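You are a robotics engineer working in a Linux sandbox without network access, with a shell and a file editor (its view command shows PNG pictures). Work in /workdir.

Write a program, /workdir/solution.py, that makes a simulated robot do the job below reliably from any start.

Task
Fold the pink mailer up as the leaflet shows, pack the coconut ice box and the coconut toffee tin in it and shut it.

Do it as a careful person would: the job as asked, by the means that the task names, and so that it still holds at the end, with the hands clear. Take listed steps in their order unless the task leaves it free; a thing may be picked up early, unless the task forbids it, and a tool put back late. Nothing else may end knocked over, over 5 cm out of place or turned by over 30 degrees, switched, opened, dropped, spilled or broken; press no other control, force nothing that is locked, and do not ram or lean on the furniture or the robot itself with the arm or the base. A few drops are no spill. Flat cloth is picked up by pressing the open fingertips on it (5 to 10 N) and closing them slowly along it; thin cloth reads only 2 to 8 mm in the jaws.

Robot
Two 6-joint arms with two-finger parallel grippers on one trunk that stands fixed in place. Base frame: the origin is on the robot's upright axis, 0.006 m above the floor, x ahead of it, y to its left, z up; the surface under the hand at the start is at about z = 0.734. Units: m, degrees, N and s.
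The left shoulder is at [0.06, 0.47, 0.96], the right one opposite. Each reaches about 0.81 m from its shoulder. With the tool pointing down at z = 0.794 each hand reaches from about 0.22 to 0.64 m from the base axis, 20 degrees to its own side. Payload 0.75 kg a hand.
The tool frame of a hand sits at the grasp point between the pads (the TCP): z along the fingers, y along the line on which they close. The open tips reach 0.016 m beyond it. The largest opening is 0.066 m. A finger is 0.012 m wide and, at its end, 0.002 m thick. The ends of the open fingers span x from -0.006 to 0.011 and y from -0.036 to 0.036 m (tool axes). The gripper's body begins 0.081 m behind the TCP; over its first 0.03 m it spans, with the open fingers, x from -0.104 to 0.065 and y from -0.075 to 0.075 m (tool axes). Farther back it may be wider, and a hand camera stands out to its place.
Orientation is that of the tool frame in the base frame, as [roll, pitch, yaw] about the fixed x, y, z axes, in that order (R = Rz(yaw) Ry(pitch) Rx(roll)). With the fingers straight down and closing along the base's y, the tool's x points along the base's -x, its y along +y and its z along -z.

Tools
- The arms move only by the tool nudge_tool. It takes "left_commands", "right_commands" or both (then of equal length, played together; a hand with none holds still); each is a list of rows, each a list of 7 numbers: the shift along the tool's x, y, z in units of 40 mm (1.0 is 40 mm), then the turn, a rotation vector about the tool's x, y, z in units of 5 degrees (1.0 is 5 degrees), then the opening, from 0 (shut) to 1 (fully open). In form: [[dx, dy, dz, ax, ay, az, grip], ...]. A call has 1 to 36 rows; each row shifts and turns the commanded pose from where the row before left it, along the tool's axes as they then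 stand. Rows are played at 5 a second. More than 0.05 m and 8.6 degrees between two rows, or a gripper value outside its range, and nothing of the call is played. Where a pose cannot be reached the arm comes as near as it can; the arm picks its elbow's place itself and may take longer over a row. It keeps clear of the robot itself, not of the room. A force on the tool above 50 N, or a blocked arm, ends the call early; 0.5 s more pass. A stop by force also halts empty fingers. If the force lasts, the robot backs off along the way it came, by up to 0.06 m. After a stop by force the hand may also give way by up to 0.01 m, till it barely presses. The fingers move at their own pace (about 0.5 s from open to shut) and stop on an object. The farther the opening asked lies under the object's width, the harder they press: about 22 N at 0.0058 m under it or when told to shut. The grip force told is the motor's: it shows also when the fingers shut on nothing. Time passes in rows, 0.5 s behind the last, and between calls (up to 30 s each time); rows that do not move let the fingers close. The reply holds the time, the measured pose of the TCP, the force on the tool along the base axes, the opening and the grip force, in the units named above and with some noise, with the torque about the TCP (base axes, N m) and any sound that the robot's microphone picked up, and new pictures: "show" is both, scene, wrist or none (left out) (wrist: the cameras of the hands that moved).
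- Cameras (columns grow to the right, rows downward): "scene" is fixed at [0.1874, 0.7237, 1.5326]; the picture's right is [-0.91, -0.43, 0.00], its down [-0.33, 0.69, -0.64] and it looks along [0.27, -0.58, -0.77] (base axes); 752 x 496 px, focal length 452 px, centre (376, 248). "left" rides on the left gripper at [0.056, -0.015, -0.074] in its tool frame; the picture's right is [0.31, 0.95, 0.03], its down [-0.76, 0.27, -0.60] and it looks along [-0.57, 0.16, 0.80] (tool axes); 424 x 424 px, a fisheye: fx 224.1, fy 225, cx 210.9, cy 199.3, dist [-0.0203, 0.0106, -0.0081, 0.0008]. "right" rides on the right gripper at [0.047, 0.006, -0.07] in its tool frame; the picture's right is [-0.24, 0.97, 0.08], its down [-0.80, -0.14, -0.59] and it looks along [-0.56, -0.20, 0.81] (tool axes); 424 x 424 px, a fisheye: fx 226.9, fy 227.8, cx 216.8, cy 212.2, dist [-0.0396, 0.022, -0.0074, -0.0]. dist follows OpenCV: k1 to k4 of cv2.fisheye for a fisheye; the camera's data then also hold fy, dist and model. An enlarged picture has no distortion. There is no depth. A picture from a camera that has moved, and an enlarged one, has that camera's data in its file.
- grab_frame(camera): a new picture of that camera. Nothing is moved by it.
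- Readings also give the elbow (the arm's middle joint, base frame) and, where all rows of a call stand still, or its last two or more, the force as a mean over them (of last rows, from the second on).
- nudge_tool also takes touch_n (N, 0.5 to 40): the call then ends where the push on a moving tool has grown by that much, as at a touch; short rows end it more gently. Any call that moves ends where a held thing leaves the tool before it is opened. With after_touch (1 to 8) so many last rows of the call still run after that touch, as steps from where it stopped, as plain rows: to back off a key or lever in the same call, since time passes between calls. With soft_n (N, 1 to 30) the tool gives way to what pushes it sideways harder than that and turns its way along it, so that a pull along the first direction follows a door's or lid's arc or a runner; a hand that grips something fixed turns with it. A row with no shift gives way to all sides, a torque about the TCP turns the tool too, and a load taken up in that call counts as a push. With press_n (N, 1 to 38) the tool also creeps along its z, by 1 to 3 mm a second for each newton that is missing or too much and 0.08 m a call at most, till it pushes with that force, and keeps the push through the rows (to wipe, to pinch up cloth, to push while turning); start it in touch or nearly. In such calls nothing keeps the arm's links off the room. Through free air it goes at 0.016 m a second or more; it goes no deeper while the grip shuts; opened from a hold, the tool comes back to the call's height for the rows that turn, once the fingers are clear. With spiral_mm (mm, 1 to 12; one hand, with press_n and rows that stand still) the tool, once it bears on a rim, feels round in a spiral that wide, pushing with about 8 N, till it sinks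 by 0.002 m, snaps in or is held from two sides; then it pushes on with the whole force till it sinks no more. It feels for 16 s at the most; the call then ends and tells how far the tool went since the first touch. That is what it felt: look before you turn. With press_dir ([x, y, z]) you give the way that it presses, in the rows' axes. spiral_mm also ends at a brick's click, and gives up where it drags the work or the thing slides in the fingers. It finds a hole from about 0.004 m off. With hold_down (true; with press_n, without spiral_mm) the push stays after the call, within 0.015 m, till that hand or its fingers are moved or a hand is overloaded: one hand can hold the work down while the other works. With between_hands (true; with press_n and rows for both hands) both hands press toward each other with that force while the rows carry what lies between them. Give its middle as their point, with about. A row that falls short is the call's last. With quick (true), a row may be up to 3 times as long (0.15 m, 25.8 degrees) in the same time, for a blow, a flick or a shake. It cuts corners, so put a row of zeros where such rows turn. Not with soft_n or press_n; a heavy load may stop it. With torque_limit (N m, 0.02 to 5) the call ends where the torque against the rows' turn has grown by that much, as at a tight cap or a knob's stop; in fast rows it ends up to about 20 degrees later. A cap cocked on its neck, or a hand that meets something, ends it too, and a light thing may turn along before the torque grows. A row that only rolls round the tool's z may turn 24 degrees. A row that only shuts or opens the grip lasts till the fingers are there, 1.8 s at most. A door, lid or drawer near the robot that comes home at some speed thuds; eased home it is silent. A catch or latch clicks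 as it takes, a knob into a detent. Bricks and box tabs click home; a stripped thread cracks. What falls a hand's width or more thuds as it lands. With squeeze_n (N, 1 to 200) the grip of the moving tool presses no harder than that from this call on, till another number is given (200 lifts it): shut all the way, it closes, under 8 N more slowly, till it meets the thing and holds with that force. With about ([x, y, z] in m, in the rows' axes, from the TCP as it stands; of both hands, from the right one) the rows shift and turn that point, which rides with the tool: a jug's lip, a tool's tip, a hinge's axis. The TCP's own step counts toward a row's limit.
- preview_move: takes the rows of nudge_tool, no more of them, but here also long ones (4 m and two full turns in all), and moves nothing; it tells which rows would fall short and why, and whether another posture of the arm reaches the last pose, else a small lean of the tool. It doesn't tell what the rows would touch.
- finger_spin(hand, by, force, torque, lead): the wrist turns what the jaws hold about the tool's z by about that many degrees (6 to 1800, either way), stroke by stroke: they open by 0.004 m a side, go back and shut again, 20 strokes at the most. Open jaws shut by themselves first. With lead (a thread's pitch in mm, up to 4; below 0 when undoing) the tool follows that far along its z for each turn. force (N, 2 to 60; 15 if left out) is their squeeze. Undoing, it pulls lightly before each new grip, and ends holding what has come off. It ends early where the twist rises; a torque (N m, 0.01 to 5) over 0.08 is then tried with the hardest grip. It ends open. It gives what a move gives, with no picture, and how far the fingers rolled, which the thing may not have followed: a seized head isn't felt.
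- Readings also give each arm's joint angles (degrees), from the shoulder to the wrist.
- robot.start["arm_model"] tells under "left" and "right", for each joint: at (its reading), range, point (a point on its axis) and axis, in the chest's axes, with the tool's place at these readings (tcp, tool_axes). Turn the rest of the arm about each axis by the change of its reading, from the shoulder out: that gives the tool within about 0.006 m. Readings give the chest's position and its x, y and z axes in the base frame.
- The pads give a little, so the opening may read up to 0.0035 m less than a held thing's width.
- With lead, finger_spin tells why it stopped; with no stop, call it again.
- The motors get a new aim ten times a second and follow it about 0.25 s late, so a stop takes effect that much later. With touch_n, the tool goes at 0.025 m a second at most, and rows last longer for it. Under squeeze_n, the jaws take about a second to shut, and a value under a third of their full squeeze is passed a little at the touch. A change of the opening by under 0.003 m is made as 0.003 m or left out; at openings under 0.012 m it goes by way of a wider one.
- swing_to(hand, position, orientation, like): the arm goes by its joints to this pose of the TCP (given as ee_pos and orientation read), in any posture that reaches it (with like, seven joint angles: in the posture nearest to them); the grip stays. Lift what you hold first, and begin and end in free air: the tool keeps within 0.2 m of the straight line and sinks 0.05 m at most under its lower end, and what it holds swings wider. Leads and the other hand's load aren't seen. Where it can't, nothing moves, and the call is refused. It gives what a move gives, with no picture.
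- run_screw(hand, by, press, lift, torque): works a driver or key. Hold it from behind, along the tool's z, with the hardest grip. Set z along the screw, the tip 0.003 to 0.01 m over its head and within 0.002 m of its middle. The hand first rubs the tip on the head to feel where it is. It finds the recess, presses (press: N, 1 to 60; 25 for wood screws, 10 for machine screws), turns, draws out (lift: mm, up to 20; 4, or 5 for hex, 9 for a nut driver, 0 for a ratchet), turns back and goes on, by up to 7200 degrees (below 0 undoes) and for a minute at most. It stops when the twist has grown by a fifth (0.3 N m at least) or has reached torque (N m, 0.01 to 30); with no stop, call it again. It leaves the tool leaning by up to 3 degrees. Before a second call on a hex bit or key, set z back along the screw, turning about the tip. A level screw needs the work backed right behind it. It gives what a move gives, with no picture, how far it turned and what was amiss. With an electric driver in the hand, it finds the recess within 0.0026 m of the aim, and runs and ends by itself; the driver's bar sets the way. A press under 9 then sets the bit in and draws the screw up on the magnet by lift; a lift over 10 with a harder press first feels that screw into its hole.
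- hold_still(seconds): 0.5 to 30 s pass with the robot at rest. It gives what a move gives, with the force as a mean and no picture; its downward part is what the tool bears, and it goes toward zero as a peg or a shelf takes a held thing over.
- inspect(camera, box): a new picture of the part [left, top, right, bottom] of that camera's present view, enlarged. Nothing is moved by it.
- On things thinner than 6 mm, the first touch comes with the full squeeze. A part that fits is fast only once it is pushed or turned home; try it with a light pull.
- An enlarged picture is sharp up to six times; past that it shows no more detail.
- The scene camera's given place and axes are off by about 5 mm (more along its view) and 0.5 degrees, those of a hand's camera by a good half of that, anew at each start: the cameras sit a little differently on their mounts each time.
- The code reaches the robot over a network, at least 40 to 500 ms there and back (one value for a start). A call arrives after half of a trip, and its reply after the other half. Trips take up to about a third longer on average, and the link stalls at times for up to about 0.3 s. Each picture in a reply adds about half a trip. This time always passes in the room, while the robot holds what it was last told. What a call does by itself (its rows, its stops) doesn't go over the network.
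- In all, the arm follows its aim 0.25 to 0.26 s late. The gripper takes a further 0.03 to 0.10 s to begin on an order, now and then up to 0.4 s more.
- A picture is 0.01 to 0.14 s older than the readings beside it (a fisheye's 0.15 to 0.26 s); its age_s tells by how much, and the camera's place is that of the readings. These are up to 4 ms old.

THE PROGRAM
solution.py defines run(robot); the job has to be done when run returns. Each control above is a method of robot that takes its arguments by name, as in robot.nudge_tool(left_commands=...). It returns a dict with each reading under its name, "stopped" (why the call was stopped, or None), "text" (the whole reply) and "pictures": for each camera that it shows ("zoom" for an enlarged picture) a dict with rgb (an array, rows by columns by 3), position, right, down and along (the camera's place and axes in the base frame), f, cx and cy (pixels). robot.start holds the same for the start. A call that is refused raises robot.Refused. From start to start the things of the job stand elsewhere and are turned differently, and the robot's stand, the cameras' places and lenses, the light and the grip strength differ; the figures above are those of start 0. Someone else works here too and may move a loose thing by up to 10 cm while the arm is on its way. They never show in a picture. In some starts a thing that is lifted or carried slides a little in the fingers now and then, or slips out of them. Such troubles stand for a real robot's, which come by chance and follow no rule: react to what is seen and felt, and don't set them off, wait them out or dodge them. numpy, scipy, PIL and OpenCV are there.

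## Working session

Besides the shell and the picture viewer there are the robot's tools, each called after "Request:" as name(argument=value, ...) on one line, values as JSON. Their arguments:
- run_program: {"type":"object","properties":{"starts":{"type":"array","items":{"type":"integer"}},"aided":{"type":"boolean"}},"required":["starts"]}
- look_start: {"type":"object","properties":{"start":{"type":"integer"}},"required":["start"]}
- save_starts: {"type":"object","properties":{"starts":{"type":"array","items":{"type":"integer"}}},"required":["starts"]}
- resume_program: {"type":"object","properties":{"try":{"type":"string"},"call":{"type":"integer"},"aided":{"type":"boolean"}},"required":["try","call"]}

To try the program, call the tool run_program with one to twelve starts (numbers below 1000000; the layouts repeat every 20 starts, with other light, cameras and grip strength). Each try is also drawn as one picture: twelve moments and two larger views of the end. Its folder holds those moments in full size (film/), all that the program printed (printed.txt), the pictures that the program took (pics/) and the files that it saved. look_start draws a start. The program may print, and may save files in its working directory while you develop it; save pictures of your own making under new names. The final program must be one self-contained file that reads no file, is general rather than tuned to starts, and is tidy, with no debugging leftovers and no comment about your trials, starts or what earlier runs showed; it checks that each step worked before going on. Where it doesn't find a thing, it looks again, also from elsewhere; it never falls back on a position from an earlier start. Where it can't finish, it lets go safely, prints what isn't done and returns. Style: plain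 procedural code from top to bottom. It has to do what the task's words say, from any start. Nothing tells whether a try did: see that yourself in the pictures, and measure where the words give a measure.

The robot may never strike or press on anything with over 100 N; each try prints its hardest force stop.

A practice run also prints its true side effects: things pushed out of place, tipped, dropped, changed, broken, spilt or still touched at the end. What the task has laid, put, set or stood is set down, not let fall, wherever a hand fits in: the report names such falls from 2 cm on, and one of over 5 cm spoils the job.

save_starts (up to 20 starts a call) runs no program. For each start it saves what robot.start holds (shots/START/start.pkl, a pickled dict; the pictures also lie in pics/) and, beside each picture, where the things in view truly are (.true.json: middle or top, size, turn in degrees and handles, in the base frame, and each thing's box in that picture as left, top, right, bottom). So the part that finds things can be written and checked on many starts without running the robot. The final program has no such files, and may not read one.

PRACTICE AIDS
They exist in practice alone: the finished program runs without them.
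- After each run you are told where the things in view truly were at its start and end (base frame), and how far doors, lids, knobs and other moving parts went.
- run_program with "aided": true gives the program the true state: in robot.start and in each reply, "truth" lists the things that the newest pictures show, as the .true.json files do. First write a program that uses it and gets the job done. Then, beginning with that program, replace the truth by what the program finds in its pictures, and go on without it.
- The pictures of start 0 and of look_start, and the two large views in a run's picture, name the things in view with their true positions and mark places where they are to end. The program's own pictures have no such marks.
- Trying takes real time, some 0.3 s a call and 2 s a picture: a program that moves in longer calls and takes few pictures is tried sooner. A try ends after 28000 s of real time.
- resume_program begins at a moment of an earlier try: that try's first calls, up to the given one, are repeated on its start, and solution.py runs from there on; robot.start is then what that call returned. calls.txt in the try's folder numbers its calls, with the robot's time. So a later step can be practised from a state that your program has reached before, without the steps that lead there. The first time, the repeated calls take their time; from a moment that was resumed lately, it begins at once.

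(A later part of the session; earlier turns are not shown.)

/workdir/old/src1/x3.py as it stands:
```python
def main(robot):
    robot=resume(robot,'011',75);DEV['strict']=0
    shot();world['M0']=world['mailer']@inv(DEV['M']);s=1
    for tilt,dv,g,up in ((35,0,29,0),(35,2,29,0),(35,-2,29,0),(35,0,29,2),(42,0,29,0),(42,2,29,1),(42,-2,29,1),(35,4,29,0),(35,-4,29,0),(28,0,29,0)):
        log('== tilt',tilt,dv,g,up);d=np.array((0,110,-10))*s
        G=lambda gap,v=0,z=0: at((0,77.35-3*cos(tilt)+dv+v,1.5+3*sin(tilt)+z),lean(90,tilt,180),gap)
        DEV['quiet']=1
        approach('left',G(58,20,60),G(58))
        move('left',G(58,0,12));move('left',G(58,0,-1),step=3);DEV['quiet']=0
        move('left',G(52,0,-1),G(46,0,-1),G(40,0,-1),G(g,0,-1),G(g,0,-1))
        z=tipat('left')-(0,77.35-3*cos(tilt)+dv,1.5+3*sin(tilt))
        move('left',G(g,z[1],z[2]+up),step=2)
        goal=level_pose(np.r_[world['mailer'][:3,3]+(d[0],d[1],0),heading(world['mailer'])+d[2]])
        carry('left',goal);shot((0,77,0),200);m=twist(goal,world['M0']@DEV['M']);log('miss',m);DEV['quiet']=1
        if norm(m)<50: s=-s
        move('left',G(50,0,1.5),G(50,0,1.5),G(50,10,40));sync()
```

```bash
cd /workdir && cat src/65_pack.py src/70_shut.py src/dev.py src/xc.py src/x3.py
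```

```text
# ---------------------------------------------------------------- packing

def backed(waypoint, distance):
    return waypoint[0] @ pose((0, 0, -distance)), waypoint[1]


def packing_route(name, toward, tilt):
    """Waypoints from the grip on a sweet to its place. The hand leans inward there to fit beside the wall."""
    sweet, side = world[name], SWEETS[name]
    top = apply(inv(world['mailer']), sweet['top'])
    grip = at(top - (0, 0, 10), lean(toward, tilt, toward - 90))
    room = sum(world[other]['width'] for other in SWEETS) + 15
    inner_edge = np.array([2, room / 2 - sweet['width'], BOARD])
    point = inner_edge + rot((1, 0, 0), 16) @ (0, sweet['width'] / 2, 9)
    axes = side_axes(-16 * SIDES[side], min(abs(tilt), 30)) @ rot_z(0 if tilt > 0 else 180)
    place = at(point * (1, SIDES[side], 1), axes)
    beside = np.array([-20, -155, 55])
    midway = at((0.6 * top[0], min(0.5 * top[1] - 80, -200), 50), lean(0, 0, 150))
    return [grip, shifted(grip, z=30), midway, at(beside, axes),
            at(beside + (0, 0, 50), axes), at((-20, 12 * SIDES[side], 105), axes), backed(place, 15), place]


def choose_grip(name):
    sweet, options = world[name], []
    other = world[next(key for key in SWEETS if key != name)]
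    turn = sweet['turn'] - heading(world['mailer'])
    for toward in range(0, 360, 30) if name == 'toffee tin' else (turn, turn + 180):
        for tilt in (-12, 30, 40):
            route = packing_route(name, toward, tilt)
            fingers = apply(world['mailer'] @ route[0][0], [(3, 36, TIP), (3, -36, TIP)])
            space = norm(other['outline'][:, None, :2] - fingers[:, :2], axis=2).min()
            badness = best_posture('right', [shifted(route[0], z=70), *route[:4]])[1]
            options.append((badness + 0.08 * abs(tilt) + 0.5 * max(22 - space, 0), toward, tilt))
    return min(options)


def pack(name):
    locate_sweets(name)
    for _ in range(4):
        _, toward, tilt = choose_grip(name)
        route, expected = packing_route(name, toward, tilt), world[name]
        approach('right', shifted(route[0], z=70), *route[:4])
        locate_sweet(name)
        turned = (world[name]['turn'] - expected['turn'] + 90) % 180 - 90
        if norm(world[name]['top'] - expected['top']) < 20 and abs(turned) < 10:
            break
    route = packing_route(name, toward + turned, tilt)
    width = world[name]['width']
    wide = opened(route[0], min(width + 11, JAW))
    move('right', shifted(wide, z=22))
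    move('right', wide, step=5)
    move('right', route[0], route[0], squeeze_n=12)
    move('right', route[1], step=8)
    if abs(arms['right']['width'] - width) < 7:
        width = arms['right']['width']
        move('right', *route[2:-1], step=18)
        move('right', route[-1], step=3)
        loose = opened(route[-1], width + 6)
        move('right', loose, loose, loose)
        peek((0, 0, 30), 200)
        move('right', *[opened(waypoint, width + 6) for waypoint in route[-2:-4:-1]], step=10)
    move('right', shifted(opened(here('right'), JAW), u=-30, v=-100, z=40), step=25, squeeze_n=200)


# ---------------------------------------------------------------- shutting

def tuck_grip(side, angle, gap=0.0, v=46):
    flat = at((256, v, BOARD / 2), lean(90, 90, 90), gap)
    return sided(side, carried(flat, 'tuck', {'back': 89, 'tuck': angle}))


def crease_tuck(side):
    bend = [tuck_grip(side, angle) for angle in (0, 20, 40, 60, 80, 100, 118)]
    approach(side, tuck_grip(side, 0, 50, 150), *bend)
    move(side, tuck_grip(side, 0, 50, 80), step=25)
    move(side, tuck_grip(side, 0, 50), bend[0], step=10)
    move(side, *bend, step=6)
    peek((40, 0, 150), 250)
    move(side, *bend[:3:-1], tuck_grip(side, 62), step=6)
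    move(side, tuck_grip(side, 62, 20), tuck_grip(side, 62, 20), tuck_grip(side, 62, 20, 170), step=20)


def wing_push(side, angle):
    """One fingertip on the outside of the wing, the other finger behind the lid."""
    point = on('left wing', (163, 110, 0), {'back': 90, 'left wing': angle})
    behind = np.interp(angle, (80, 110), (68, 58.5))
    return sided(side, at(point, lean(90, 80, 0), max(behind - point[0], 0), -1))


def fold_wing(side, angle):
    sweep = [wing_push(side, a) for a in np.linspace(-20, angle, 12)]
    start, out = shifted(sweep[0], u=25), 80 * SIDES[side]
    approach(side, shifted(start, v=out, z=20), *sweep[::4])
    move(side, start, step=25)
    move(side, *sweep[:6], step=7)
    peek((40, 0, 110), 250)
    move(side, *sweep[6:], step=7)
    wait(5)
    peek((40, 0, 110), 250)
    move(side, *sweep[:6:-1], shifted(sweep[7], u=8, v=out, z=20), step=12)


def wall_top(side, z=67):
    return sided(side, at((0, 81, z), side_axes(38, 0)))


def pin_box(side):
    approach(side, shifted(wall_top(side, 110), v=70 * SIDES[side]), wall_top(side))
    move(side, wall_top(side, 77))
    move(side, wall_top(side, 66), step=3)
    play({side: pressing(side, (0, 0, -10), 0)})


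def unpin_box(side):
    move(side, wall_top(side), wall_top(side, 80), shifted(wall_top(side, 120), v=90 * SIDES[side]))


def roof(lid, tuck, reach, forward, slack=0.0):
    """One fingertip on the outside of the tuck flap, the other finger on the back of the lid."""
    point = on('tuck', (229.7 + reach, 0, 0), {'back': 90, 'lid': lid, 'tuck': tuck})
    gap = (reach * sin(tuck) + 1.5 - 1.5 * cos(tuck)) / cos(lid - forward)
    return at(point, lean(180, forward, 0), gap + slack, -1)


def lid_top(lid, forward):
    return at(on('lid', (202, 0, 0), {'back': 90, 'lid': lid}), lean(180, forward, 0), JAW, 1)


def shut_lid(hand):
    down = [roof(0, 40, 52, 0, 22), roof(0, 70, 44, 0, 10), roof(0, 90, 42, 0, 6), roof(0, 106, 42, 0, 3)]
    over = [roof(*key) for key in ((10, 107, 41, 5), (20, 108, 40, 10), (30, 110, 38, 16), (40, 112, 37, 22),
                                   (55, 116, 35, 33), (68, 114, 33, 40))]
    home = [lid_top(70, 25), lid_top(80, 25), lid_top(91, 20)]
    approach(hand, shifted(down[0], u=-30, v=110 * SIDES[hand], z=25), *down, *over, *home)
    move(hand, shifted(down[0], z=15), step=25)
    move(hand, *down, step=7)
    peek((20, 0, 120), 250)
    move(hand, *over[:5], step=7)
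    peek((0, 0, 80), 250)
    move(hand, *over[5:], step=5)
    peek((0, 0, 80), 250)
    move(hand, *home, step=5)
    play({hand: pressing(hand, (0, 0, -10), JAW)})
    wait(10)
    peek((0, 0, 60), 250)
    move(hand, home[-1], shifted(home[-1], z=15), step=3)
    move(hand, shifted(home[-1], z=70), shifted(home[-1], v=150 * SIDES[hand], z=90), step=25)


# ======== dev only
import pickle, time, copy, glob, types, traceback, os
np.set_printoptions(precision=1,suppress=True,linewidth=220)
DEV=dict(n=0,tag='',tr={},log=None)
def log(*a):
    if DEV['log'] is None: print(*a)
    else: print(*a,file=DEV['log'],flush=True)
NAMES={'front wall':'front','back wall':'back','tuck flap':'tuck','lid':'lid'}
for _s in SIDES: NAMES.update({_s+' outer wall':_s+' outer',_s+' inner wall':_s+' inner',_s+' wall top':_s+' top',_s+' lid wing':_s+' wing',_s+' front ear':_s+' front ear',_s+' back ear':_s+' back ear'})
def short(n): return n if ' ' not in n else ''.join(w[0] for w in n.split()).upper()
def fmt(f): return ' '.join(f'{short(k)}={f[k]:.0f}' for k in PANELS if k in f and abs(f[k])>.4)
def note_truth(r):
    if 'truth' not in r: return
    t={x['name'].replace('pink mailer ',''):x for x in r['truth']};DEV['fresh']=list(t);DEV.setdefault('things',{}).update(t)
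    f={NAMES[k]:v['now'] for k,v in t.items() if k in NAMES};DEV['tr'].update(f);m=t.get('pink mailer')
    if m: DEV['M']=pose(1000*np.array(m['centre'])-[0,0,1.5],rot_z(m['yaw']+90))
    s=f"{m and (m['centre'],m['yaw']+90,m['tilt'])} {fmt(f)}"
    if s!=DEV.get('last'): log('      T',DEV['n'],s)
    DEV['last']=s
def tipat(hand,finger=0,plan=False):
    a=arms[hand];X=forward(a,a['q'])[0] if plan else true_tool(hand)
    return apply(inv(world['mailer'])@X,(3,finger*a['width']/2,TIP))
def snap():
    if DEV['log']: pickle.dump((arms,{a:b for a,b in world.items() if a not in('robot','scene')},{a:b for a,b in world.get('scene',{}).items() if np.size(b)<20},DEV['tr'],DEV.get('M')),open(f"st/{DEV['n']}.pkl",'wb'))
def wrap(robot):
    DEV['log']=open('log.txt','w');os.makedirs('st',exist_ok=True)
    def mk(name):
        def f(**k):
            if name not in('nudge_tool','swing_to'): snap()
            r=getattr(robot,name)(**k);DEV['n']+=1
            if name in('grab_frame','inspect'):
                note_truth(r);snap()
            elif name!='preview_move':
                extra=[l for l in r['text'].split('\n') if not l.startswith(('left_','right_','clock','chest','left joints','right joints','stops so far'))]
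                if extra and name=='nudge_tool' or r['stopped'] or 'heard' in r['text']: log('   !',DEV['n'],str(extra)[:230])
            return r
        return f
    return types.SimpleNamespace(start=robot.start,Refused=robot.Refused,**{n:mk(n) for n in('nudge_tool','swing_to','grab_frame','inspect','hold_still','preview_move')})
def resume(robot,run,n):
    r=wrap(robot);d=glob.glob(f'/workdir/runs/{run}*')[0]
    a,w,sc,DEV['tr'],DEV['M']=pickle.load(open(f'{d}/st/{n}.pkl','rb'));arms.update(a);world.update(w,robot=r,scene=sc);DEV['n']=n
    return r
_play=play
def play(paths,**o):
    snap()
    try: _play(paths,**o)
    finally:
      r=world['reply']
      for h in paths:
        if 'mailer' in world and not DEV.get('quiet'): log(DEV['n'],f"{r['clock']:.0f}s",[f.name for f in traceback.extract_stack() if f.name not in('play','move')][-1],h[0],tipat(h,plan=True),'err',tipat(h)-tipat(h,plan=True),'F',(world['mailer'][:3,:3].T@r[h+'_contact_force']).round().astype(int),f"w{arms[h]['width']:.1f}",arms[h]['read'].round().astype(int))
def shot(p=(0,0,30),size=260):
    c=world['scene'];X=apply(inv(told_camera(c))@world['mailer'],p);u,v=project(c,X);s=size/X[2]*c['f']/2
    return world['robot'].inspect(camera='scene',box=[float(x) for x in(max(0,u-s*1.5),max(0,v-s),min(752,u+s*1.5),min(496,v+s))])['pictures']['zoom']
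def tag(t): DEV['tag']=t

def run(robot):
    try: main(robot)
    except Exception: log('ABORT',traceback.format_exc()[-600:]);shot()
peek=shot
_hp=hand_picture
def hand_picture(hand):
    p=_hp(hand);os.makedirs('hp',exist_ok=True);fresh=DEV.get('fresh',[]);who=[f.name for f in traceback.extract_stack()]
    if 'look' in who and 'things' in DEV: shot((0,0,60),300);fresh=fresh+DEV['fresh']
    pickle.dump(dict(pic=dict(p),hand=hand,who=who[-4:],things=DEV.get('things'),fresh=fresh,tr=DEV['tr'],M=DEV.get('M'),tool={h:true_tool(h) for h in HANDS},width={h:arms[h]['width'] for h in HANDS},world={a:b for a,b in world.items() if a not in('robot','scene','reply')},panels=DEV.get('panels')),open(f"hp/{DEV['n']:03d}.pkl",'wb'))
    return p
def begin(robot):
    robot=wrap(robot);start_up(robot);T={}
    import json
    robot.grab_frame(camera='scene')
    for b in ([200,100,600,366],[0,100,400,366],[352,100,752,366],[200,230,600,496]):
        if 'M' not in DEV: robot.inspect(camera='scene',box=b)
    world['mailer']=DEV['M'];calibrate();world['M0']=world['mailer']@inv(DEV['M'])
    for a in arms.values(): log(len(a['views']),a['zero'],a['mount'])
    log('CAL',twist(DEV['M'],world['mailer']),solve_calibration())
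    if 'black sweets tray' not in DEV['things']: shot(apply(inv(DEV['M']),1000*np.array(DEV['things']['coconut toffee tin']['centre'])),100)
    t=DEV['things']['black sweets tray'];world['tray']=world['M0']@level_pose([*1000*np.array(t['centre']),t['yaw']])
    return robot
def look(hand,*panels):
    approach(hand,sided(hand,LOOK))
    if arms[hand]['gap']<60: move(hand,sided(hand,LOOK))
    DEV['panels']=panels;hand_picture(hand);new=world['M0']@DEV['M'];new[2,3]=world['mailer'][2,3];log('LOOK',hand,twist(world['mailer'],new),{p:DEV['tr'].get(p) for p in panels});world['mailer']=new
def _sweet(name):
    t=DEV['things']['coconut '+name];M=world['M0']@level_pose([*1000*np.array(t['centre']),t['yaw']]);s=np.array(t['size'])*500;a=np.arange(0,360,10);c=np.c_[cos(a),sin(a)]
    if name=='ice box': c=c/abs(c).max(1)[:,None]
    world[name]=dict(top=apply(M,(0,0,s[2])),turn=heading(M)*(name=='ice box'),width=2*s[1],outline=apply(M,np.c_[c,a*0+1]*s))
def locate_sweets(name):
    swing('right',SURVEY);hand_picture('right')
    for n in SWEETS: _sweet(n)
def locate_sweet(name): hand_picture('right');_sweet(name)
def main(robot):
    robot=begin(robot);F=world['folds']
    far=apply(world['mailer'],RIM_POINT)[:,0].max()
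    goal=free_place(np.clip(far-310,298,350),110,-3)
    for aside in (0,-2,2,0,-4,4):
        look('left')
        if distance_to(goal)<25: break
        shift_blank(goal,aside)
    for end,place in (('back',(425,100,-17)),('front',(385,70,3))):
        ear='left '+end+' ear'
        pin_blank();look('left');lift_ear(end);F[ear]=42;look('left',ear)
        raise_wall(end);F.update({end:88,ear:0});unpin_blank();carry(free_place(*place),'left');release_ear(end);look('left',end,ear)
    pin_blank()
    for end in('front','back'):
        ear='left '+end+' ear';fold_ear('left',end,160);F[ear]=95;look('left',ear)
    grip_front_wall('left');unpin_blank();look('right')
    for end in('front','back'):
        ear='right '+end+' ear';fold_ear('right',end,160);F[ear]=95;look('right',ear)
    for s in('right','left'):
        raise_side(s);F[s+' outer']=90
        if s=='right': carry(free_place(385,60,3),*HANDS)
        roll_side(s);F.update({s+' top':80,s+' inner':100});look(s,s+' outer',s+' inner');seat_side(s);look(s)
        if s=='right': release_front_wall('left');look('right');grip_front_wall('right');look('left')
    carry(free_place(355,20,4),'right');release_front_wall('right');swing('left',PARK)
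    for n in SWEETS: look('right');pack(n)
    look('right');look('left');grip_front_wall('left');carry(free_place(390,80,5),'left');look('right')
    crease_tuck('right');F['tuck']=60;look('right','tuck');fold_wing('right',158);F['right wing']=90;look('right','right wing')
    release_front_wall('left');look('right');grip_front_wall('right');look('left');fold_wing('left',158);F['left wing']=90;look('left','left wing')
    release_front_wall('right');look('right');pin_box('right');look('left');shut_lid('left');unpin_box('right');F.update(lid=90,tuck=90);look('left','lid');look('right','lid')
```

View /workdir/start0/pics/000_scene.png

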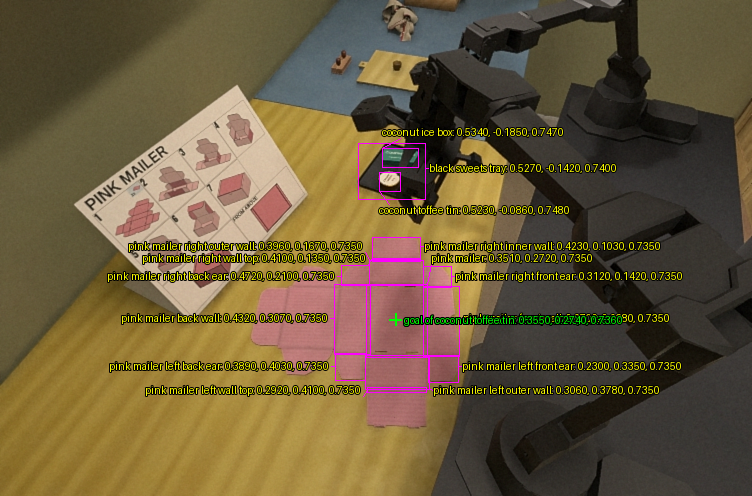

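```bash
cd /workdir && cat my/env.py my/clear.py && cat G L M && ls runs | tail -8 && ls runs/033_start4
```

```text
import glob,sys,json
for _f in sorted(glob.glob('/workdir/src/[0-9]*.py'))+['/workdir/src/dev.py']: exec(compile(open(_f).read(),_f,'exec'))
sys.path.insert(0,'/workdir/my');from mm import montage
def load_start(i):
    s=pickle.load(open(f'/workdir/shots/{i}/start.pkl','rb'));T={}
    for c in ['scene','left','right']:
        for t in json.load(open(f'/workdir/shots/{i}/pics/000_{c}.true.json'))['things']: T[t['name']]=t
    return s,T
def load_pic(f):
    p=json.load(open(f[:-4]+'.json'));p['rgb']=cv2.imread(f)[:,:,::-1].copy();return p
from scipy.spatial import ConvexHull
import itertools
def hand_parts(hand,gap):
    def box(x,y,s): return [(a,b,16-c) for a in x for b in y for c in s]
    P={}
    for f in (1,-1):
        g=gap/2
        P['f%+d'%f]=[(3+k*w,f*(g+t),16-s) for s,w,T in ((0,3,2),(8,7,6),(45,19,22),(66,21,30),(97,21,30)) for k in (1,-1) for t in (0,T)]
    P['body']=box((-22,22),(-75,75),(97,122))+box((-40,30),(-30,30),(97,127))
    P['motor']=box((-27,27),(-27,27),(127,240))
    P['cam']=box((-110,-62),(-22,22),(112,150))+box((-40,),(-15,15),(125,150))
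    y=-15 if hand=='left' else 6
    P['eye']=box((35,66),(y-12,y+12),(80,105))
    return {k:np.array(v,float) for k,v in P.items()}
_H={}
def hulls(hand,gap):
    k=(hand,round(gap))
    if k not in _H: _H[k]={n:ConvexHull(p).equations for n,p in hand_parts(*k).items()}
    return _H[k]
def _grid():
    G={}
    for n,(_,_,_,o) in PANELS.items():
        o=np.array(o);pts=[a+(b-a)*t for a,b in zip(o,np.roll(o,-1,0)) for t in np.linspace(0,1,int(norm(b-a)/3)+2)]
        pts+=[(u,v) for u in np.arange(o[:,0].min(),o[:,0].max(),4) for v in np.arange(o[:,1].min(),o[:,1].max(),4) if cv2.pointPolygonTest(np.float32(o),(u,v),False)>0]
        G[n]=np.c_[np.array(pts),np.full(len(pts),1.5)]
    return G
GRID=_grid()
def clearance(hand,wp,folds,below=10):
    """list of (part,panel,mm) closer than below"""
    T=inv(wp[0]);PP=panel_poses(folds);out=[]
    for n,g in GRID.items():
        p=apply(T@PP[n],g)
        for k,e in hulls(hand,wp[1]).items():
            d=(p@e[:,:3].T+e[:,3]).max(1).min()-1.5
            if d<below: out.append(f'{k}/{short(n)}:{d:.0f}')
    for k,p in hand_parts(hand,wp[1]).items():
        d=apply(wp[0],p)[:,2].min()
        if d<below: out.append(f'{k}/table:{d:.0f}')
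    return ' '.join(out)
def between(wl,wr):
    best=(1e9,)
    for k,p in hand_parts('left',wl[1]).items():
        p=np.array([a+(b-a)*t for a,b in itertools.combinations(p,2) for t in (0,.25,.5,.75,1)]);p=apply(inv(wr[0])@wl[0],p)
        for j,e in hulls('right',wr[1]).items(): best=min(best,(round((p@e[:,:3].T+e[:,3]).max(1).min()),k,j))
    return best
def draw(img,pic,cam,tool,hand,gap,col=(0,255,0)):
    for k,p in hand_parts(hand,gap).items():
        px=project(pic,apply(inv(cam)@tool,p));cv2.polylines(img,[cv2.convexHull(np.int32(px))],True,col,1)
def view(items,folds,az=200,el=25,size=330,scale=.75,centre=(0,0,90)):
    img=np.full((size,size,3),255,np.uint8);d=np.array([cos(az)*cos(el),sin(az)*cos(el),sin(el)]);r=np.array([-sin(az),cos(az),0]);u=np.cross(d,r)
    pr=lambda p:np.int32(np.c_[(p-centre)@r,-(p-centre)@u]*scale+size/2)
    L=[]
    for n,P in panel_poses(folds).items():
        p=apply(P,np.c_[PANELS[n][3],np.full(len(PANELS[n][3]),1.5)]);s=.6+.4*abs(P[:3,2]@d);L.append(((p@d).mean(),pr(p),(170*s,160*s,250*s)))
    for h,wp in items:
        for k,p in hand_parts(h,wp[1]).items():
            p=apply(wp[0],p);L.append(((p@d).mean(),cv2.convexHull(pr(p))[:,0],(120,170,120) if h=='left' else (190,150,110)))
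    for _,px,c in sorted(L,key=lambda x:x[0]):
        o=img.copy();cv2.fillPoly(o,[px],c);img=cv2.addWeighted(o,.75,img,.25,0);cv2.polylines(img,[px],True,(0,0,0),1)
    return img
BOX={k:90 for k in PANELS if k not in('floor','lid','tuck','left wing','right wing')}
def minclear(hand,wp,folds,skip=()):
    c=[(int(x.split(':')[1]),x) for x in clearance(hand,wp,folds,40).split() if not any(s in x for s in skip)]
    return min(c) if c else (40,'')
def state(run,n):
    a,w,*_=pickle.load(open(glob.glob(f'/workdir/runs/{run}*')[0]+f'/st/{n}.pkl','rb'));arms.update(a);world.update(w)
#!/bin/bash
# G start pattern : compact log lines of the newest run for that start
d=$(ls -d /workdir/runs/*_start$1 | tail -1); grep -E "${2:-.}" $d/log.txt | sed -E 's/\[ +/[/g; s/ +/ /g; s/\. /  /g; s/ +/ /g; s/\.\]/]/g; s/ \]/]/g' | cut -c1-${W:-150}
#!/bin/bash
# show the log of the newest run
d=$(ls -d /workdir/runs/* | tail -1); echo $d; cut -c1-${W:-200} $d/log.txt | tail -n ${1:-200}
#!/bin/bash
cd /workdir; d=$(ls -d runs/* | tail -1); python3 my/mm.py ${1:-3} ${2:-400} $d/pics/*zoom.png
029_start18
030_start18
031_start18
032_start18
033_start1
033_start11
033_start4
033_start8
calls.txt
film
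film.png
hp
log.txt
pics
printed.txt
solution.py
st
```

```bash
cd /workdir && W=170 ./G 4 | sed -n '1,400p' | grep -E "LOOK|T [0-9]|!|ABORT|CAL" | head -120
```

```text
 T 3 ([0.318, 0.199, 0.74], 19.0, 0) 
CAL [4.6 -5.1 0.5 0 0 -0.8] 0.8600737177011651
LOOK left [0 0 0 0 0 -0] {}
 T 55 ([0.295, 0.116, 0.74], -2.0, 0) 
LOOK left [-1.7 1.2 0 0 0 0.2] {}
LOOK left [0 0 0 0 0 0] {}
 T 69 ([0.296, 0.115, 0.74], -3.0, 0) 
LOOK left [1 -1 0 0 0 -1] {'left back ear': 0.0}
 T 84 ([0.422, 0.128, 0.74], -16.0, 0) LFE=1 LO=1 RT=1
LOOK left [0.5 -2.7 0 0 0 0.2] {'back': 0.0, 'left back ear': -0.2}
 T 91 ([0.422, 0.129, 0.74], -16.0, 0) back=88 RBE=-19
LOOK left [0 1 0 0 0 0] {}
 T 100 ([0.422, 0.128, 0.74], -16.0, 0) back=88 LFE=43 RFE=1 RBE=-19
LOOK left [-0 -1 0 0 0 0] {'left front ear': 42.8}
 T 117 ([0.376, 0.134, 0.74], -1.0, 0) LFE=-4 RFE=-17 RBE=-19
LOOK left [-5.4 -6 0 0 0 -4.8] {'front': 0.1, 'left front ear': -4.0}
 T 129 ([0.378, 0.134, 0.74], -1.0, 0) front=86 back=87 LFE=161 RFE=-17 RBE=-19
 T 135 ([0.378, 0.134, 0.74], -1.0, 0) front=84 back=87 LFE=95 RFE=-17 RBE=-19
LOOK left [2 -0 0 0 0 0] {'left front ear': 94.9}
 T 143 ([0.378, 0.134, 0.74], -1.0, 0) front=84 back=73 LFE=95 LBE=152 RFE=-17 RBE=-19
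 T 149 ([0.378, 0.134, 0.74], -1.0, 0) front=84 back=73 LFE=95 LBE=89 RFE=-17 RBE=-19
LOOK left [0 0 0 0 0 0] {'left back ear': 88.9}
 T 159 ([0.379, 0.134, 0.74], -1.0, 0) front=90 back=74 LFE=95 LBE=89 RFE=-17
LOOK right [1 -0 0 0 0 0] {}
 T 167 ([0.381, 0.136, 0.74], 0.0, 0) front=89 back=74 LFE=95 LBE=89 RFE=161 RBE=-19
 T 173 ([0.381, 0.135, 0.74], -1.0, 0) front=89 back=74 LFE=95 LBE=89 RFE=94
LOOK right [2 1 0 0 0 0] {'right front ear': 94.3}
 T 181 ([0.381, 0.135, 0.74], 0.0, 0) front=89 back=69 LFE=95 LBE=89 RFE=94 RBE=142
 T 187 ([0.381, 0.134, 0.74], -1.0, 0) front=89 back=69 LFE=95 LBE=89 RFE=94 RBE=83
LOOK right [-0 -1 0 0 0 0] {'right back ear': 83.0}
 T 193 ([0.381, 0.137, 0.74], -1.0, 0) front=90 back=70 LFE=95 LBE=89 LO=1 LT=1 RFE=94 RBE=83 RO=17 RT=13 RI=12
 T 195 ([0.382, 0.137, 0.74], 0.0, 0) front=90 back=70 LFE=95 LBE=89 LO=1 LT=1 RFE=94 RBE=83 RO=68 RT=31 RI=9
 T 200 ([0.382, 0.067, 0.74], 4.0, 0) front=89 back=72 LFE=95 LBE=89 LT=1 RFE=94 RBE=89 RO=90 RT=31 RI=113
 T 202 ([0.382, 0.066, 0.74], 3.0, 0) front=88 back=72 LFE=95 LBE=89 LT=1 RFE=94 RBE=89 RO=90 RT=32 RI=114
 T 204 ([0.382, 0.065, 0.74], 3.0, 0) front=88 back=73 LFE=95 LBE=89 RFE=94 RBE=89 RO=90 RT=32 RI=114
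 T 206 ([0.382, 0.065, 0.74], 3.0, 0) front=89 back=74 LFE=95 LBE=89 RFE=94 RBE=89 RO=90 RT=33 RI=114
 T 208 ([0.382, 0.065, 0.74], 3.0, 0) front=88 back=74 LFE=95 LBE=89 RFE=94 RBE=89 RO=90 RT=34 RI=114
 T 211 ([0.382, 0.065, 0.74], 3.0, 0) front=89 back=75 LFE=95 LBE=89 RFE=94 RBE=89 RO=90 RT=36 RI=115
 T 215 ([0.38, 0.063, 0.74], 3.0, 0) front=90 back=76 lid=-1 LFE=95 LBE=89 LT=1 LI=1 RFE=94 RT=30 RI=68
LOOK right [-2.4 -3.1 0 0 0 -0.8] {'right outer': 89.5, 'right inner': 68.5}
 T 220 ([0.381, 0.064, 0.74], 3.0, 0) front=89 back=76 lid=-1 LFE=95 LBE=89 RFE=94 RBE=82 RO=49 RT=32 RI=84
 T 224 ([0.381, 0.064, 0.74], 3.0, 0) front=90 back=77 lid=-1 LFE=95 LBE=89 LT=1 LI=1 RFE=94 RT=30 RI=68
LOOK right [1 1 0 0 0 0] {}
 T 228 ([0.381, 0.064, 0.74], 3.0, 0) front=90 LFE=95 LBE=89 LT=1 LI=1 RFE=94 RO=49 RT=30 RI=68
LOOK right [0 0 0 0 0 0] {}
 T 234 ([0.381, 0.061, 0.74], 2.0, 0) front=91 back=86 LFE=95 LBE=88 RFE=94 RBE=88 RO=77 RT=30 RI=81
LOOK left [-0 -3 0 0 0 -1] {}
 T 240 ([0.387, 0.053, 0.74], 1.0, 0) front=90 back=85 LFE=95 LBE=88 LT=1 LI=1 RFE=94 RBE=83 RO=50 RT=31 RI=73
 T 242 ([0.387, 0.053, 0.74], 1.0, 0) front=90 back=85 LFE=95 LBE=88 RFE=94 RBE=83 RO=50 RT=31 RI=72
 T 246 ([0.387, 0.053, 0.74], 1.0, 0) front=89 back=85 LFE=84 LBE=88 LT=1 LI=1 RFE=94 RBE=83 RO=49 RT=31 RI=72
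 T 248 ([0.387, 0.053, 0.74], 1.0, 0) front=89 back=85 LFE=77 LBE=88 LT=1 LI=1 RFE=94 RBE=83 RO=49 RT=31 RI=71
 T 252 ([0.387, 0.054, 0.74], 1.0, 0) front=89 back=85 LFE=77 LBE=88 RFE=94 RBE=83 RO=49 RT=30 RI=71
LOOK left [5.9 -7.1 0 0 0 -1] {'left outer': -0.0, 'left inner': 1.0}
 T 257 ([0.387, 0.054, 0.74], 1.0, 0) front=89 LFE=77 LBE=88 LT=1 LI=1 RFE=94 RBE=83 RO=48 RT=30 RI=71
 T 261 ([0.387, 0.054, 0.74], 1.0, 0) front=89 back=85 LFE=77 LBE=88 RFE=94 RBE=83 RO=48 RT=30 RI=71
LOOK left [0 0 0 0 0 0] {}
 T 267 ([0.356, 0.024, 0.74], 6.0, 0) front=88 back=84 LFE=77 RFE=94 RBE=83 RO=39 RT=24 RI=58
LOOK right [3 -1.7 0 0 0 1.2] {}
 T 270 ([0.356, 0.024, 0.74], 6.0, 0) front=88 back=84 RFE=94 RBE=83 RO=39 RT=24 RI=58
 T 272 ([0.356, 0.024, 0.74], 6.0, 0) front=88 back=84 LBE=88 RFE=94 RBE=83 RO=39 RT=24 RI=58
 T 281 ([0.356, 0.027, 0.74], 5.0, 0) front=88 back=84 LFE=77 LBE=88 LT=1 RFE=94 RBE=83 RO=51 RI=77
 T 287 ([0.356, 0.027, 0.74], 5.0, 0) front=88 back=84 LFE=77 RFE=94 RBE=83 RO=51 RT=30 RI=69
LOOK right [0 3 0 0 0 -1] {}
 T 290 ([0.356, 0.027, 0.74], 5.0, 0) front=88 LI=1 RFE=94 RBE=83 RO=51 RT=30 RI=69
 T 294 ([0.356, 0.027, 0.74], 5.0, 0) front=88 back=84 LFE=77 RFE=94 RBE=83 RO=51 RT=30 RI=69
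 T 303 ([0.355, 0.032, 0.74], 4.0, 0) front=88 back=84 LFE=77 LBE=88 RFE=94 RBE=83 RO=48 RT=29 RI=68
 T 309 ([0.355, 0.032, 0.74], 4.0, 0) front=88 back=84 LFE=77 RFE=94 RBE=83 RO=48 RT=29 RI=68
LOOK right [-0.9 5 0 0 0 -1] {}
 T 312 ([0.355, 0.032, 0.74], 4.0, 0) LFE=77 LBE=88 LT=1 RFE=94 RBE=83 RO=48 RT=29 RI=68
LOOK left [0 0 0 0 0 0] {}
 T 319 ([0.385, 0.086, 0.74], 5.0, 0) front=90 back=83 LFE=77 LBE=88 LT=1 LI=1 RFE=94 RT=29 RI=68
LOOK right [-2.1 -0.1 0 0 0 -0.8] {}
 T 327 ([0.388, 0.089, 0.742], 6.0, 1) front=90 back=86 lid=5 tuck=114 LFE=77 LBE=88 LO=1 LT=1 RBE=83 RT=29 RI=68 RW=-7
 T 334 ([0.387, 0.089, 0.741], 6.0, 0) front=89 back=88 lid=1 LFE=77 LBE=88 LO=1 LT=1 LI=1 RFE=94 RBE=84 RI=68
LOOK right [2 3 0 0 0 1] {'tuck': 113.5}
 T 341 ([0.384, 0.088, 0.743], 5.0, 3) front=92 back=78 lid=10 LFE=77 LBE=88 LT=1 RBE=83 RO=52 RT=29 RI=71 RW=44
 T 344 ([0.393, 0.101, 0.741], 14.0, 0) front=90 lid=2 tuck=58 LFE=77 LBE=88 LO=0 RFE=94 RBE=87 RO=56 RT=35 RI=82 RW=104
 T 350 ([0.387, 0.091, 0.74], 7.0, 0) front=90 back=91 lid=1 LFE=77 LBE=88 LO=0 LT=1 RFE=94 RT=35 RI=83 RW=62
LOOK right [0 2 0 0 0 1] {'right wing': 62.4}
 T 354 ([0.387, 0.091, 0.74], 7.0, 0) front=90 tuck=58 LFE=77 LBE=88 LO=0 LT=1 LI=1 RFE=94 RT=35 RI=83 RW=62
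LOOK right [0 0 0 0 0 0] {}
 T 360 ([0.384, 0.111, 0.74], 6.0, 0) front=90 back=90 tuck=58 LFE=77 RFE=97 RBE=95 RO=58 RT=28 RI=90 RW=63
LOOK left [-2.7 20 0 0 0 -1] {}
 T 367 ([0.383, 0.111, 0.74], 7.0, 0) front=90 lid=3 LFE=77 LBE=88 LW=57 RFE=99 RBE=97 RO=58 RT=28 RI=90 RW=62
 T 370 ([0.385, 0.11, 0.74], 6.0, 0) front=90 back=90 lid=3 tuck=58 LBE=88 LW=158 RFE=100 RBE=97 RO=59 RT=28 RI=90 RW=65
 T 376 ([0.385, 0.11, 0.74], 6.0, 0) front=90 back=90 lid=3 tuck=58 LFE=77 LW=93 RFE=100 RBE=96 RO=59 RT=28 RI=90 RW=65
LOOK left [1 -1 0 0 0 0] {'left wing': 93.1}
 T 380 ([0.392, 0.117, 0.74], 9.0, 0) lid=1 tuck=58 LFE=77 LBE=88 LT=1 LW=93 RFE=94 RO=51 RT=32 RI=87 RW=64
LOOK right [7.1 6.9 0 0 0 3] {}
 T 387 ([0.392, 0.117, 0.74], 9.0, 0) front=90 back=90 lid=1 tuck=58 LFE=77 LW=93 RFE=94 RBE=87 RO=50 RT=34 RI=86 RW=64
LOOK left [0 0 0 0 0 0] {}
 T 392 ([0.392, 0.117, 0.74], 9.0, 0) front=90 back=90 tuck=101 LBE=88 LW=93 RFE=94 RBE=87 RO=50 RT=34 RI=86 RW=64
 T 394 ([0.383, 0.118, 0.74], 12.0, 0) front=90 back=90 lid=19 tuck=129 LBE=88 LW=93 RFE=99 RBE=94 RO=52 RT=19 RI=101 RW=67
 T 396 ([0.383, 0.118, 0.74], 12.0, 0) front=90 back=90 lid=20 tuck=136 LBE=88 LW=93 RFE=104 RBE=100 RO=52 RT=21 RI=100 RW=67
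 T 400 ([0.343, 0.104, 0.74], 39.0, 0) front=89 back=91 lid=20 tuck=79 LBE=88 LW=93 RFE=108 RBE=108 RO=50 RT=31 RI=90 RW=59
 T 405 ([0.331, 0.109, 0.74], 40.0, 0) lid=6 tuck=60 LFE=77 LBE=88 LW=31 RFE=94 RBE=87 RO=43 RT=36 RI=87 RW=54
LOOK left [-61.1 -7.1 0 0 0 31] {'lid': 6.2}
 T 409 ([0.331, 0.109, 0.74], 40.0, 0) back=91 lid=6 tuck=60 LFE=77 LBE=88 LW=31 RFE=94 RBE=87 RO=43 RT=36 RI=87 RW=54
LOOK right [0 0 0 0 0 0] {'lid': 6.2}
```

```bash
cd /workdir && cat my/dry.py my/dry2.py
```

```text
exec(open('/workdir/my/env.py').read());exec(open('/workdir/my/clear.py').read())
_s,_T=load_start(18)
for h in HANDS: arms[h]=make_arm(_s,h);arms[h].update(q=PARK,read=PARK,width=66,camera=inv(read_pose(_s,h))@told_camera(_s['pictures'][h]))
world.update(mailer=level_pose((390,70,738,5)),folds={},clicks=0)
REC=[];MISS=[]
def _put(h,q,g,kind): arms[h].update(q=q,read=q,gap=g,width=g+4.9 if g==29 else max(g,2));REC.append((h,q,g,kind,world['mailer'],arms[OTHER[h]]['q'],arms[OTHER[h]]['gap']))
def play(paths,**o):
    for h,p in paths.items():
        for q,g in p: _put(h,q,g,'row')
def swing(h,q,splits=0):
    a=arms[h]['q']
    for k in np.linspace(0,1,int(abs(q-a).max()/6)+2)[1:]: _put(h,a+(q-a)*k,arms[h]['gap'],'swing')
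def wait(s): pass
def peek(*a): pass
def pressing(h,f,g,rows=4): return [(arms[h]['q'],g)]
_move=move
def move(h,*w,**o):
    for x in w:
        _move(h,x,**o);MISS.append(norm(twist(forward(arms[h],arms[h]['q'])[0],world['mailer']@x[0])))
def margins(f,*a):
    REC.clear();MISS.clear();f(*a);pitch=deck=999;el=0
    for h,q,g,kind,*_ in REC:
        if kind=='row': pitch=min(pitch,abs(q[4]));el=max(el,q[2])
        deck=min(deck,(apply(forward(arms[h],q)[0],HAND_CORNERS)[:,::2]-(180,833)).max(1).min())
    return max(MISS),pitch,deck,el
def code(m): return (('m%d'%m[0] if m[0]>2.5 else '')+('p%d'%m[1] if m[1]<15 else '')+('d%d'%m[2] if m[2]<12 else '')+('e%d'%m[3] if m[3]>156 else '')) or '.'
def table(name,f,xs,ys,ts):
    print('==',name,'turns',ts)
    for x in xs:
        row=[]
        for y in ys:
            c=[]
            for t in ts:
                world['mailer']=mailer_at(x,y,t)
                for h in HANDS: arms[h]['q']=PARK
                c.append(code(margins(f)))
            row.append(f'y{y}: '+' '.join(c))
        print(x,' | '.join(row))
exec(open('/workdir/my/dry.py').read());exec(open('/workdir/src/x3.py').read())
def begin(r): pass
def look(hand,*p):
    approach(hand,sided(hand,LOOK));arms[hand]['gap']=JAW;report()
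def locate_sweets(n): swing('right',SURVEY)
def locate_sweet(n): pass
def mk(x,y,t,w): return dict(top=np.array([x,y,761.]),turn=t,width=w,outline=np.zeros((1,3)))
def report(): pass
_swing=swing
def swing(h,q,splits=0):
    REC.clear();_swing(h,q);best=(99,'');hh=(99,)
    for h,q,g,kind,M,qo,go in REC:
        wp=(inv(M)@forward(arms[h],q)[0],g);wo=(inv(M)@forward(arms[OTHER[h]],qo)[0],go)
        best=min(best,minclear(h,wp,world['folds']));hh=min(hh,between(*((wp,wo) if h=='left' else (wo,wp))))
        best=min(best,(int((apply(forward(arms[h],q)[0],HAND_CORNERS)[:,::2]-(180,833)).max(1).min()),'deck'))
    if best[0]<25 or hh[0]<25: print([f.name for f in traceback.extract_stack()][-3:-1],traceback.extract_stack()[1].lineno,h,best,hh,q.round())
world['ice box']=mk(446,-172,-95,5);world['toffee tin']=mk(357,-174,0,5);world['tray']=level_pose((401,-175,738,-74));world['mailer']=mailer_at(318,199,19)
_c=carry
def carry(g,*h): print('carry',g[:2,3],heading(g));_c(g,*h)
main(0)
```

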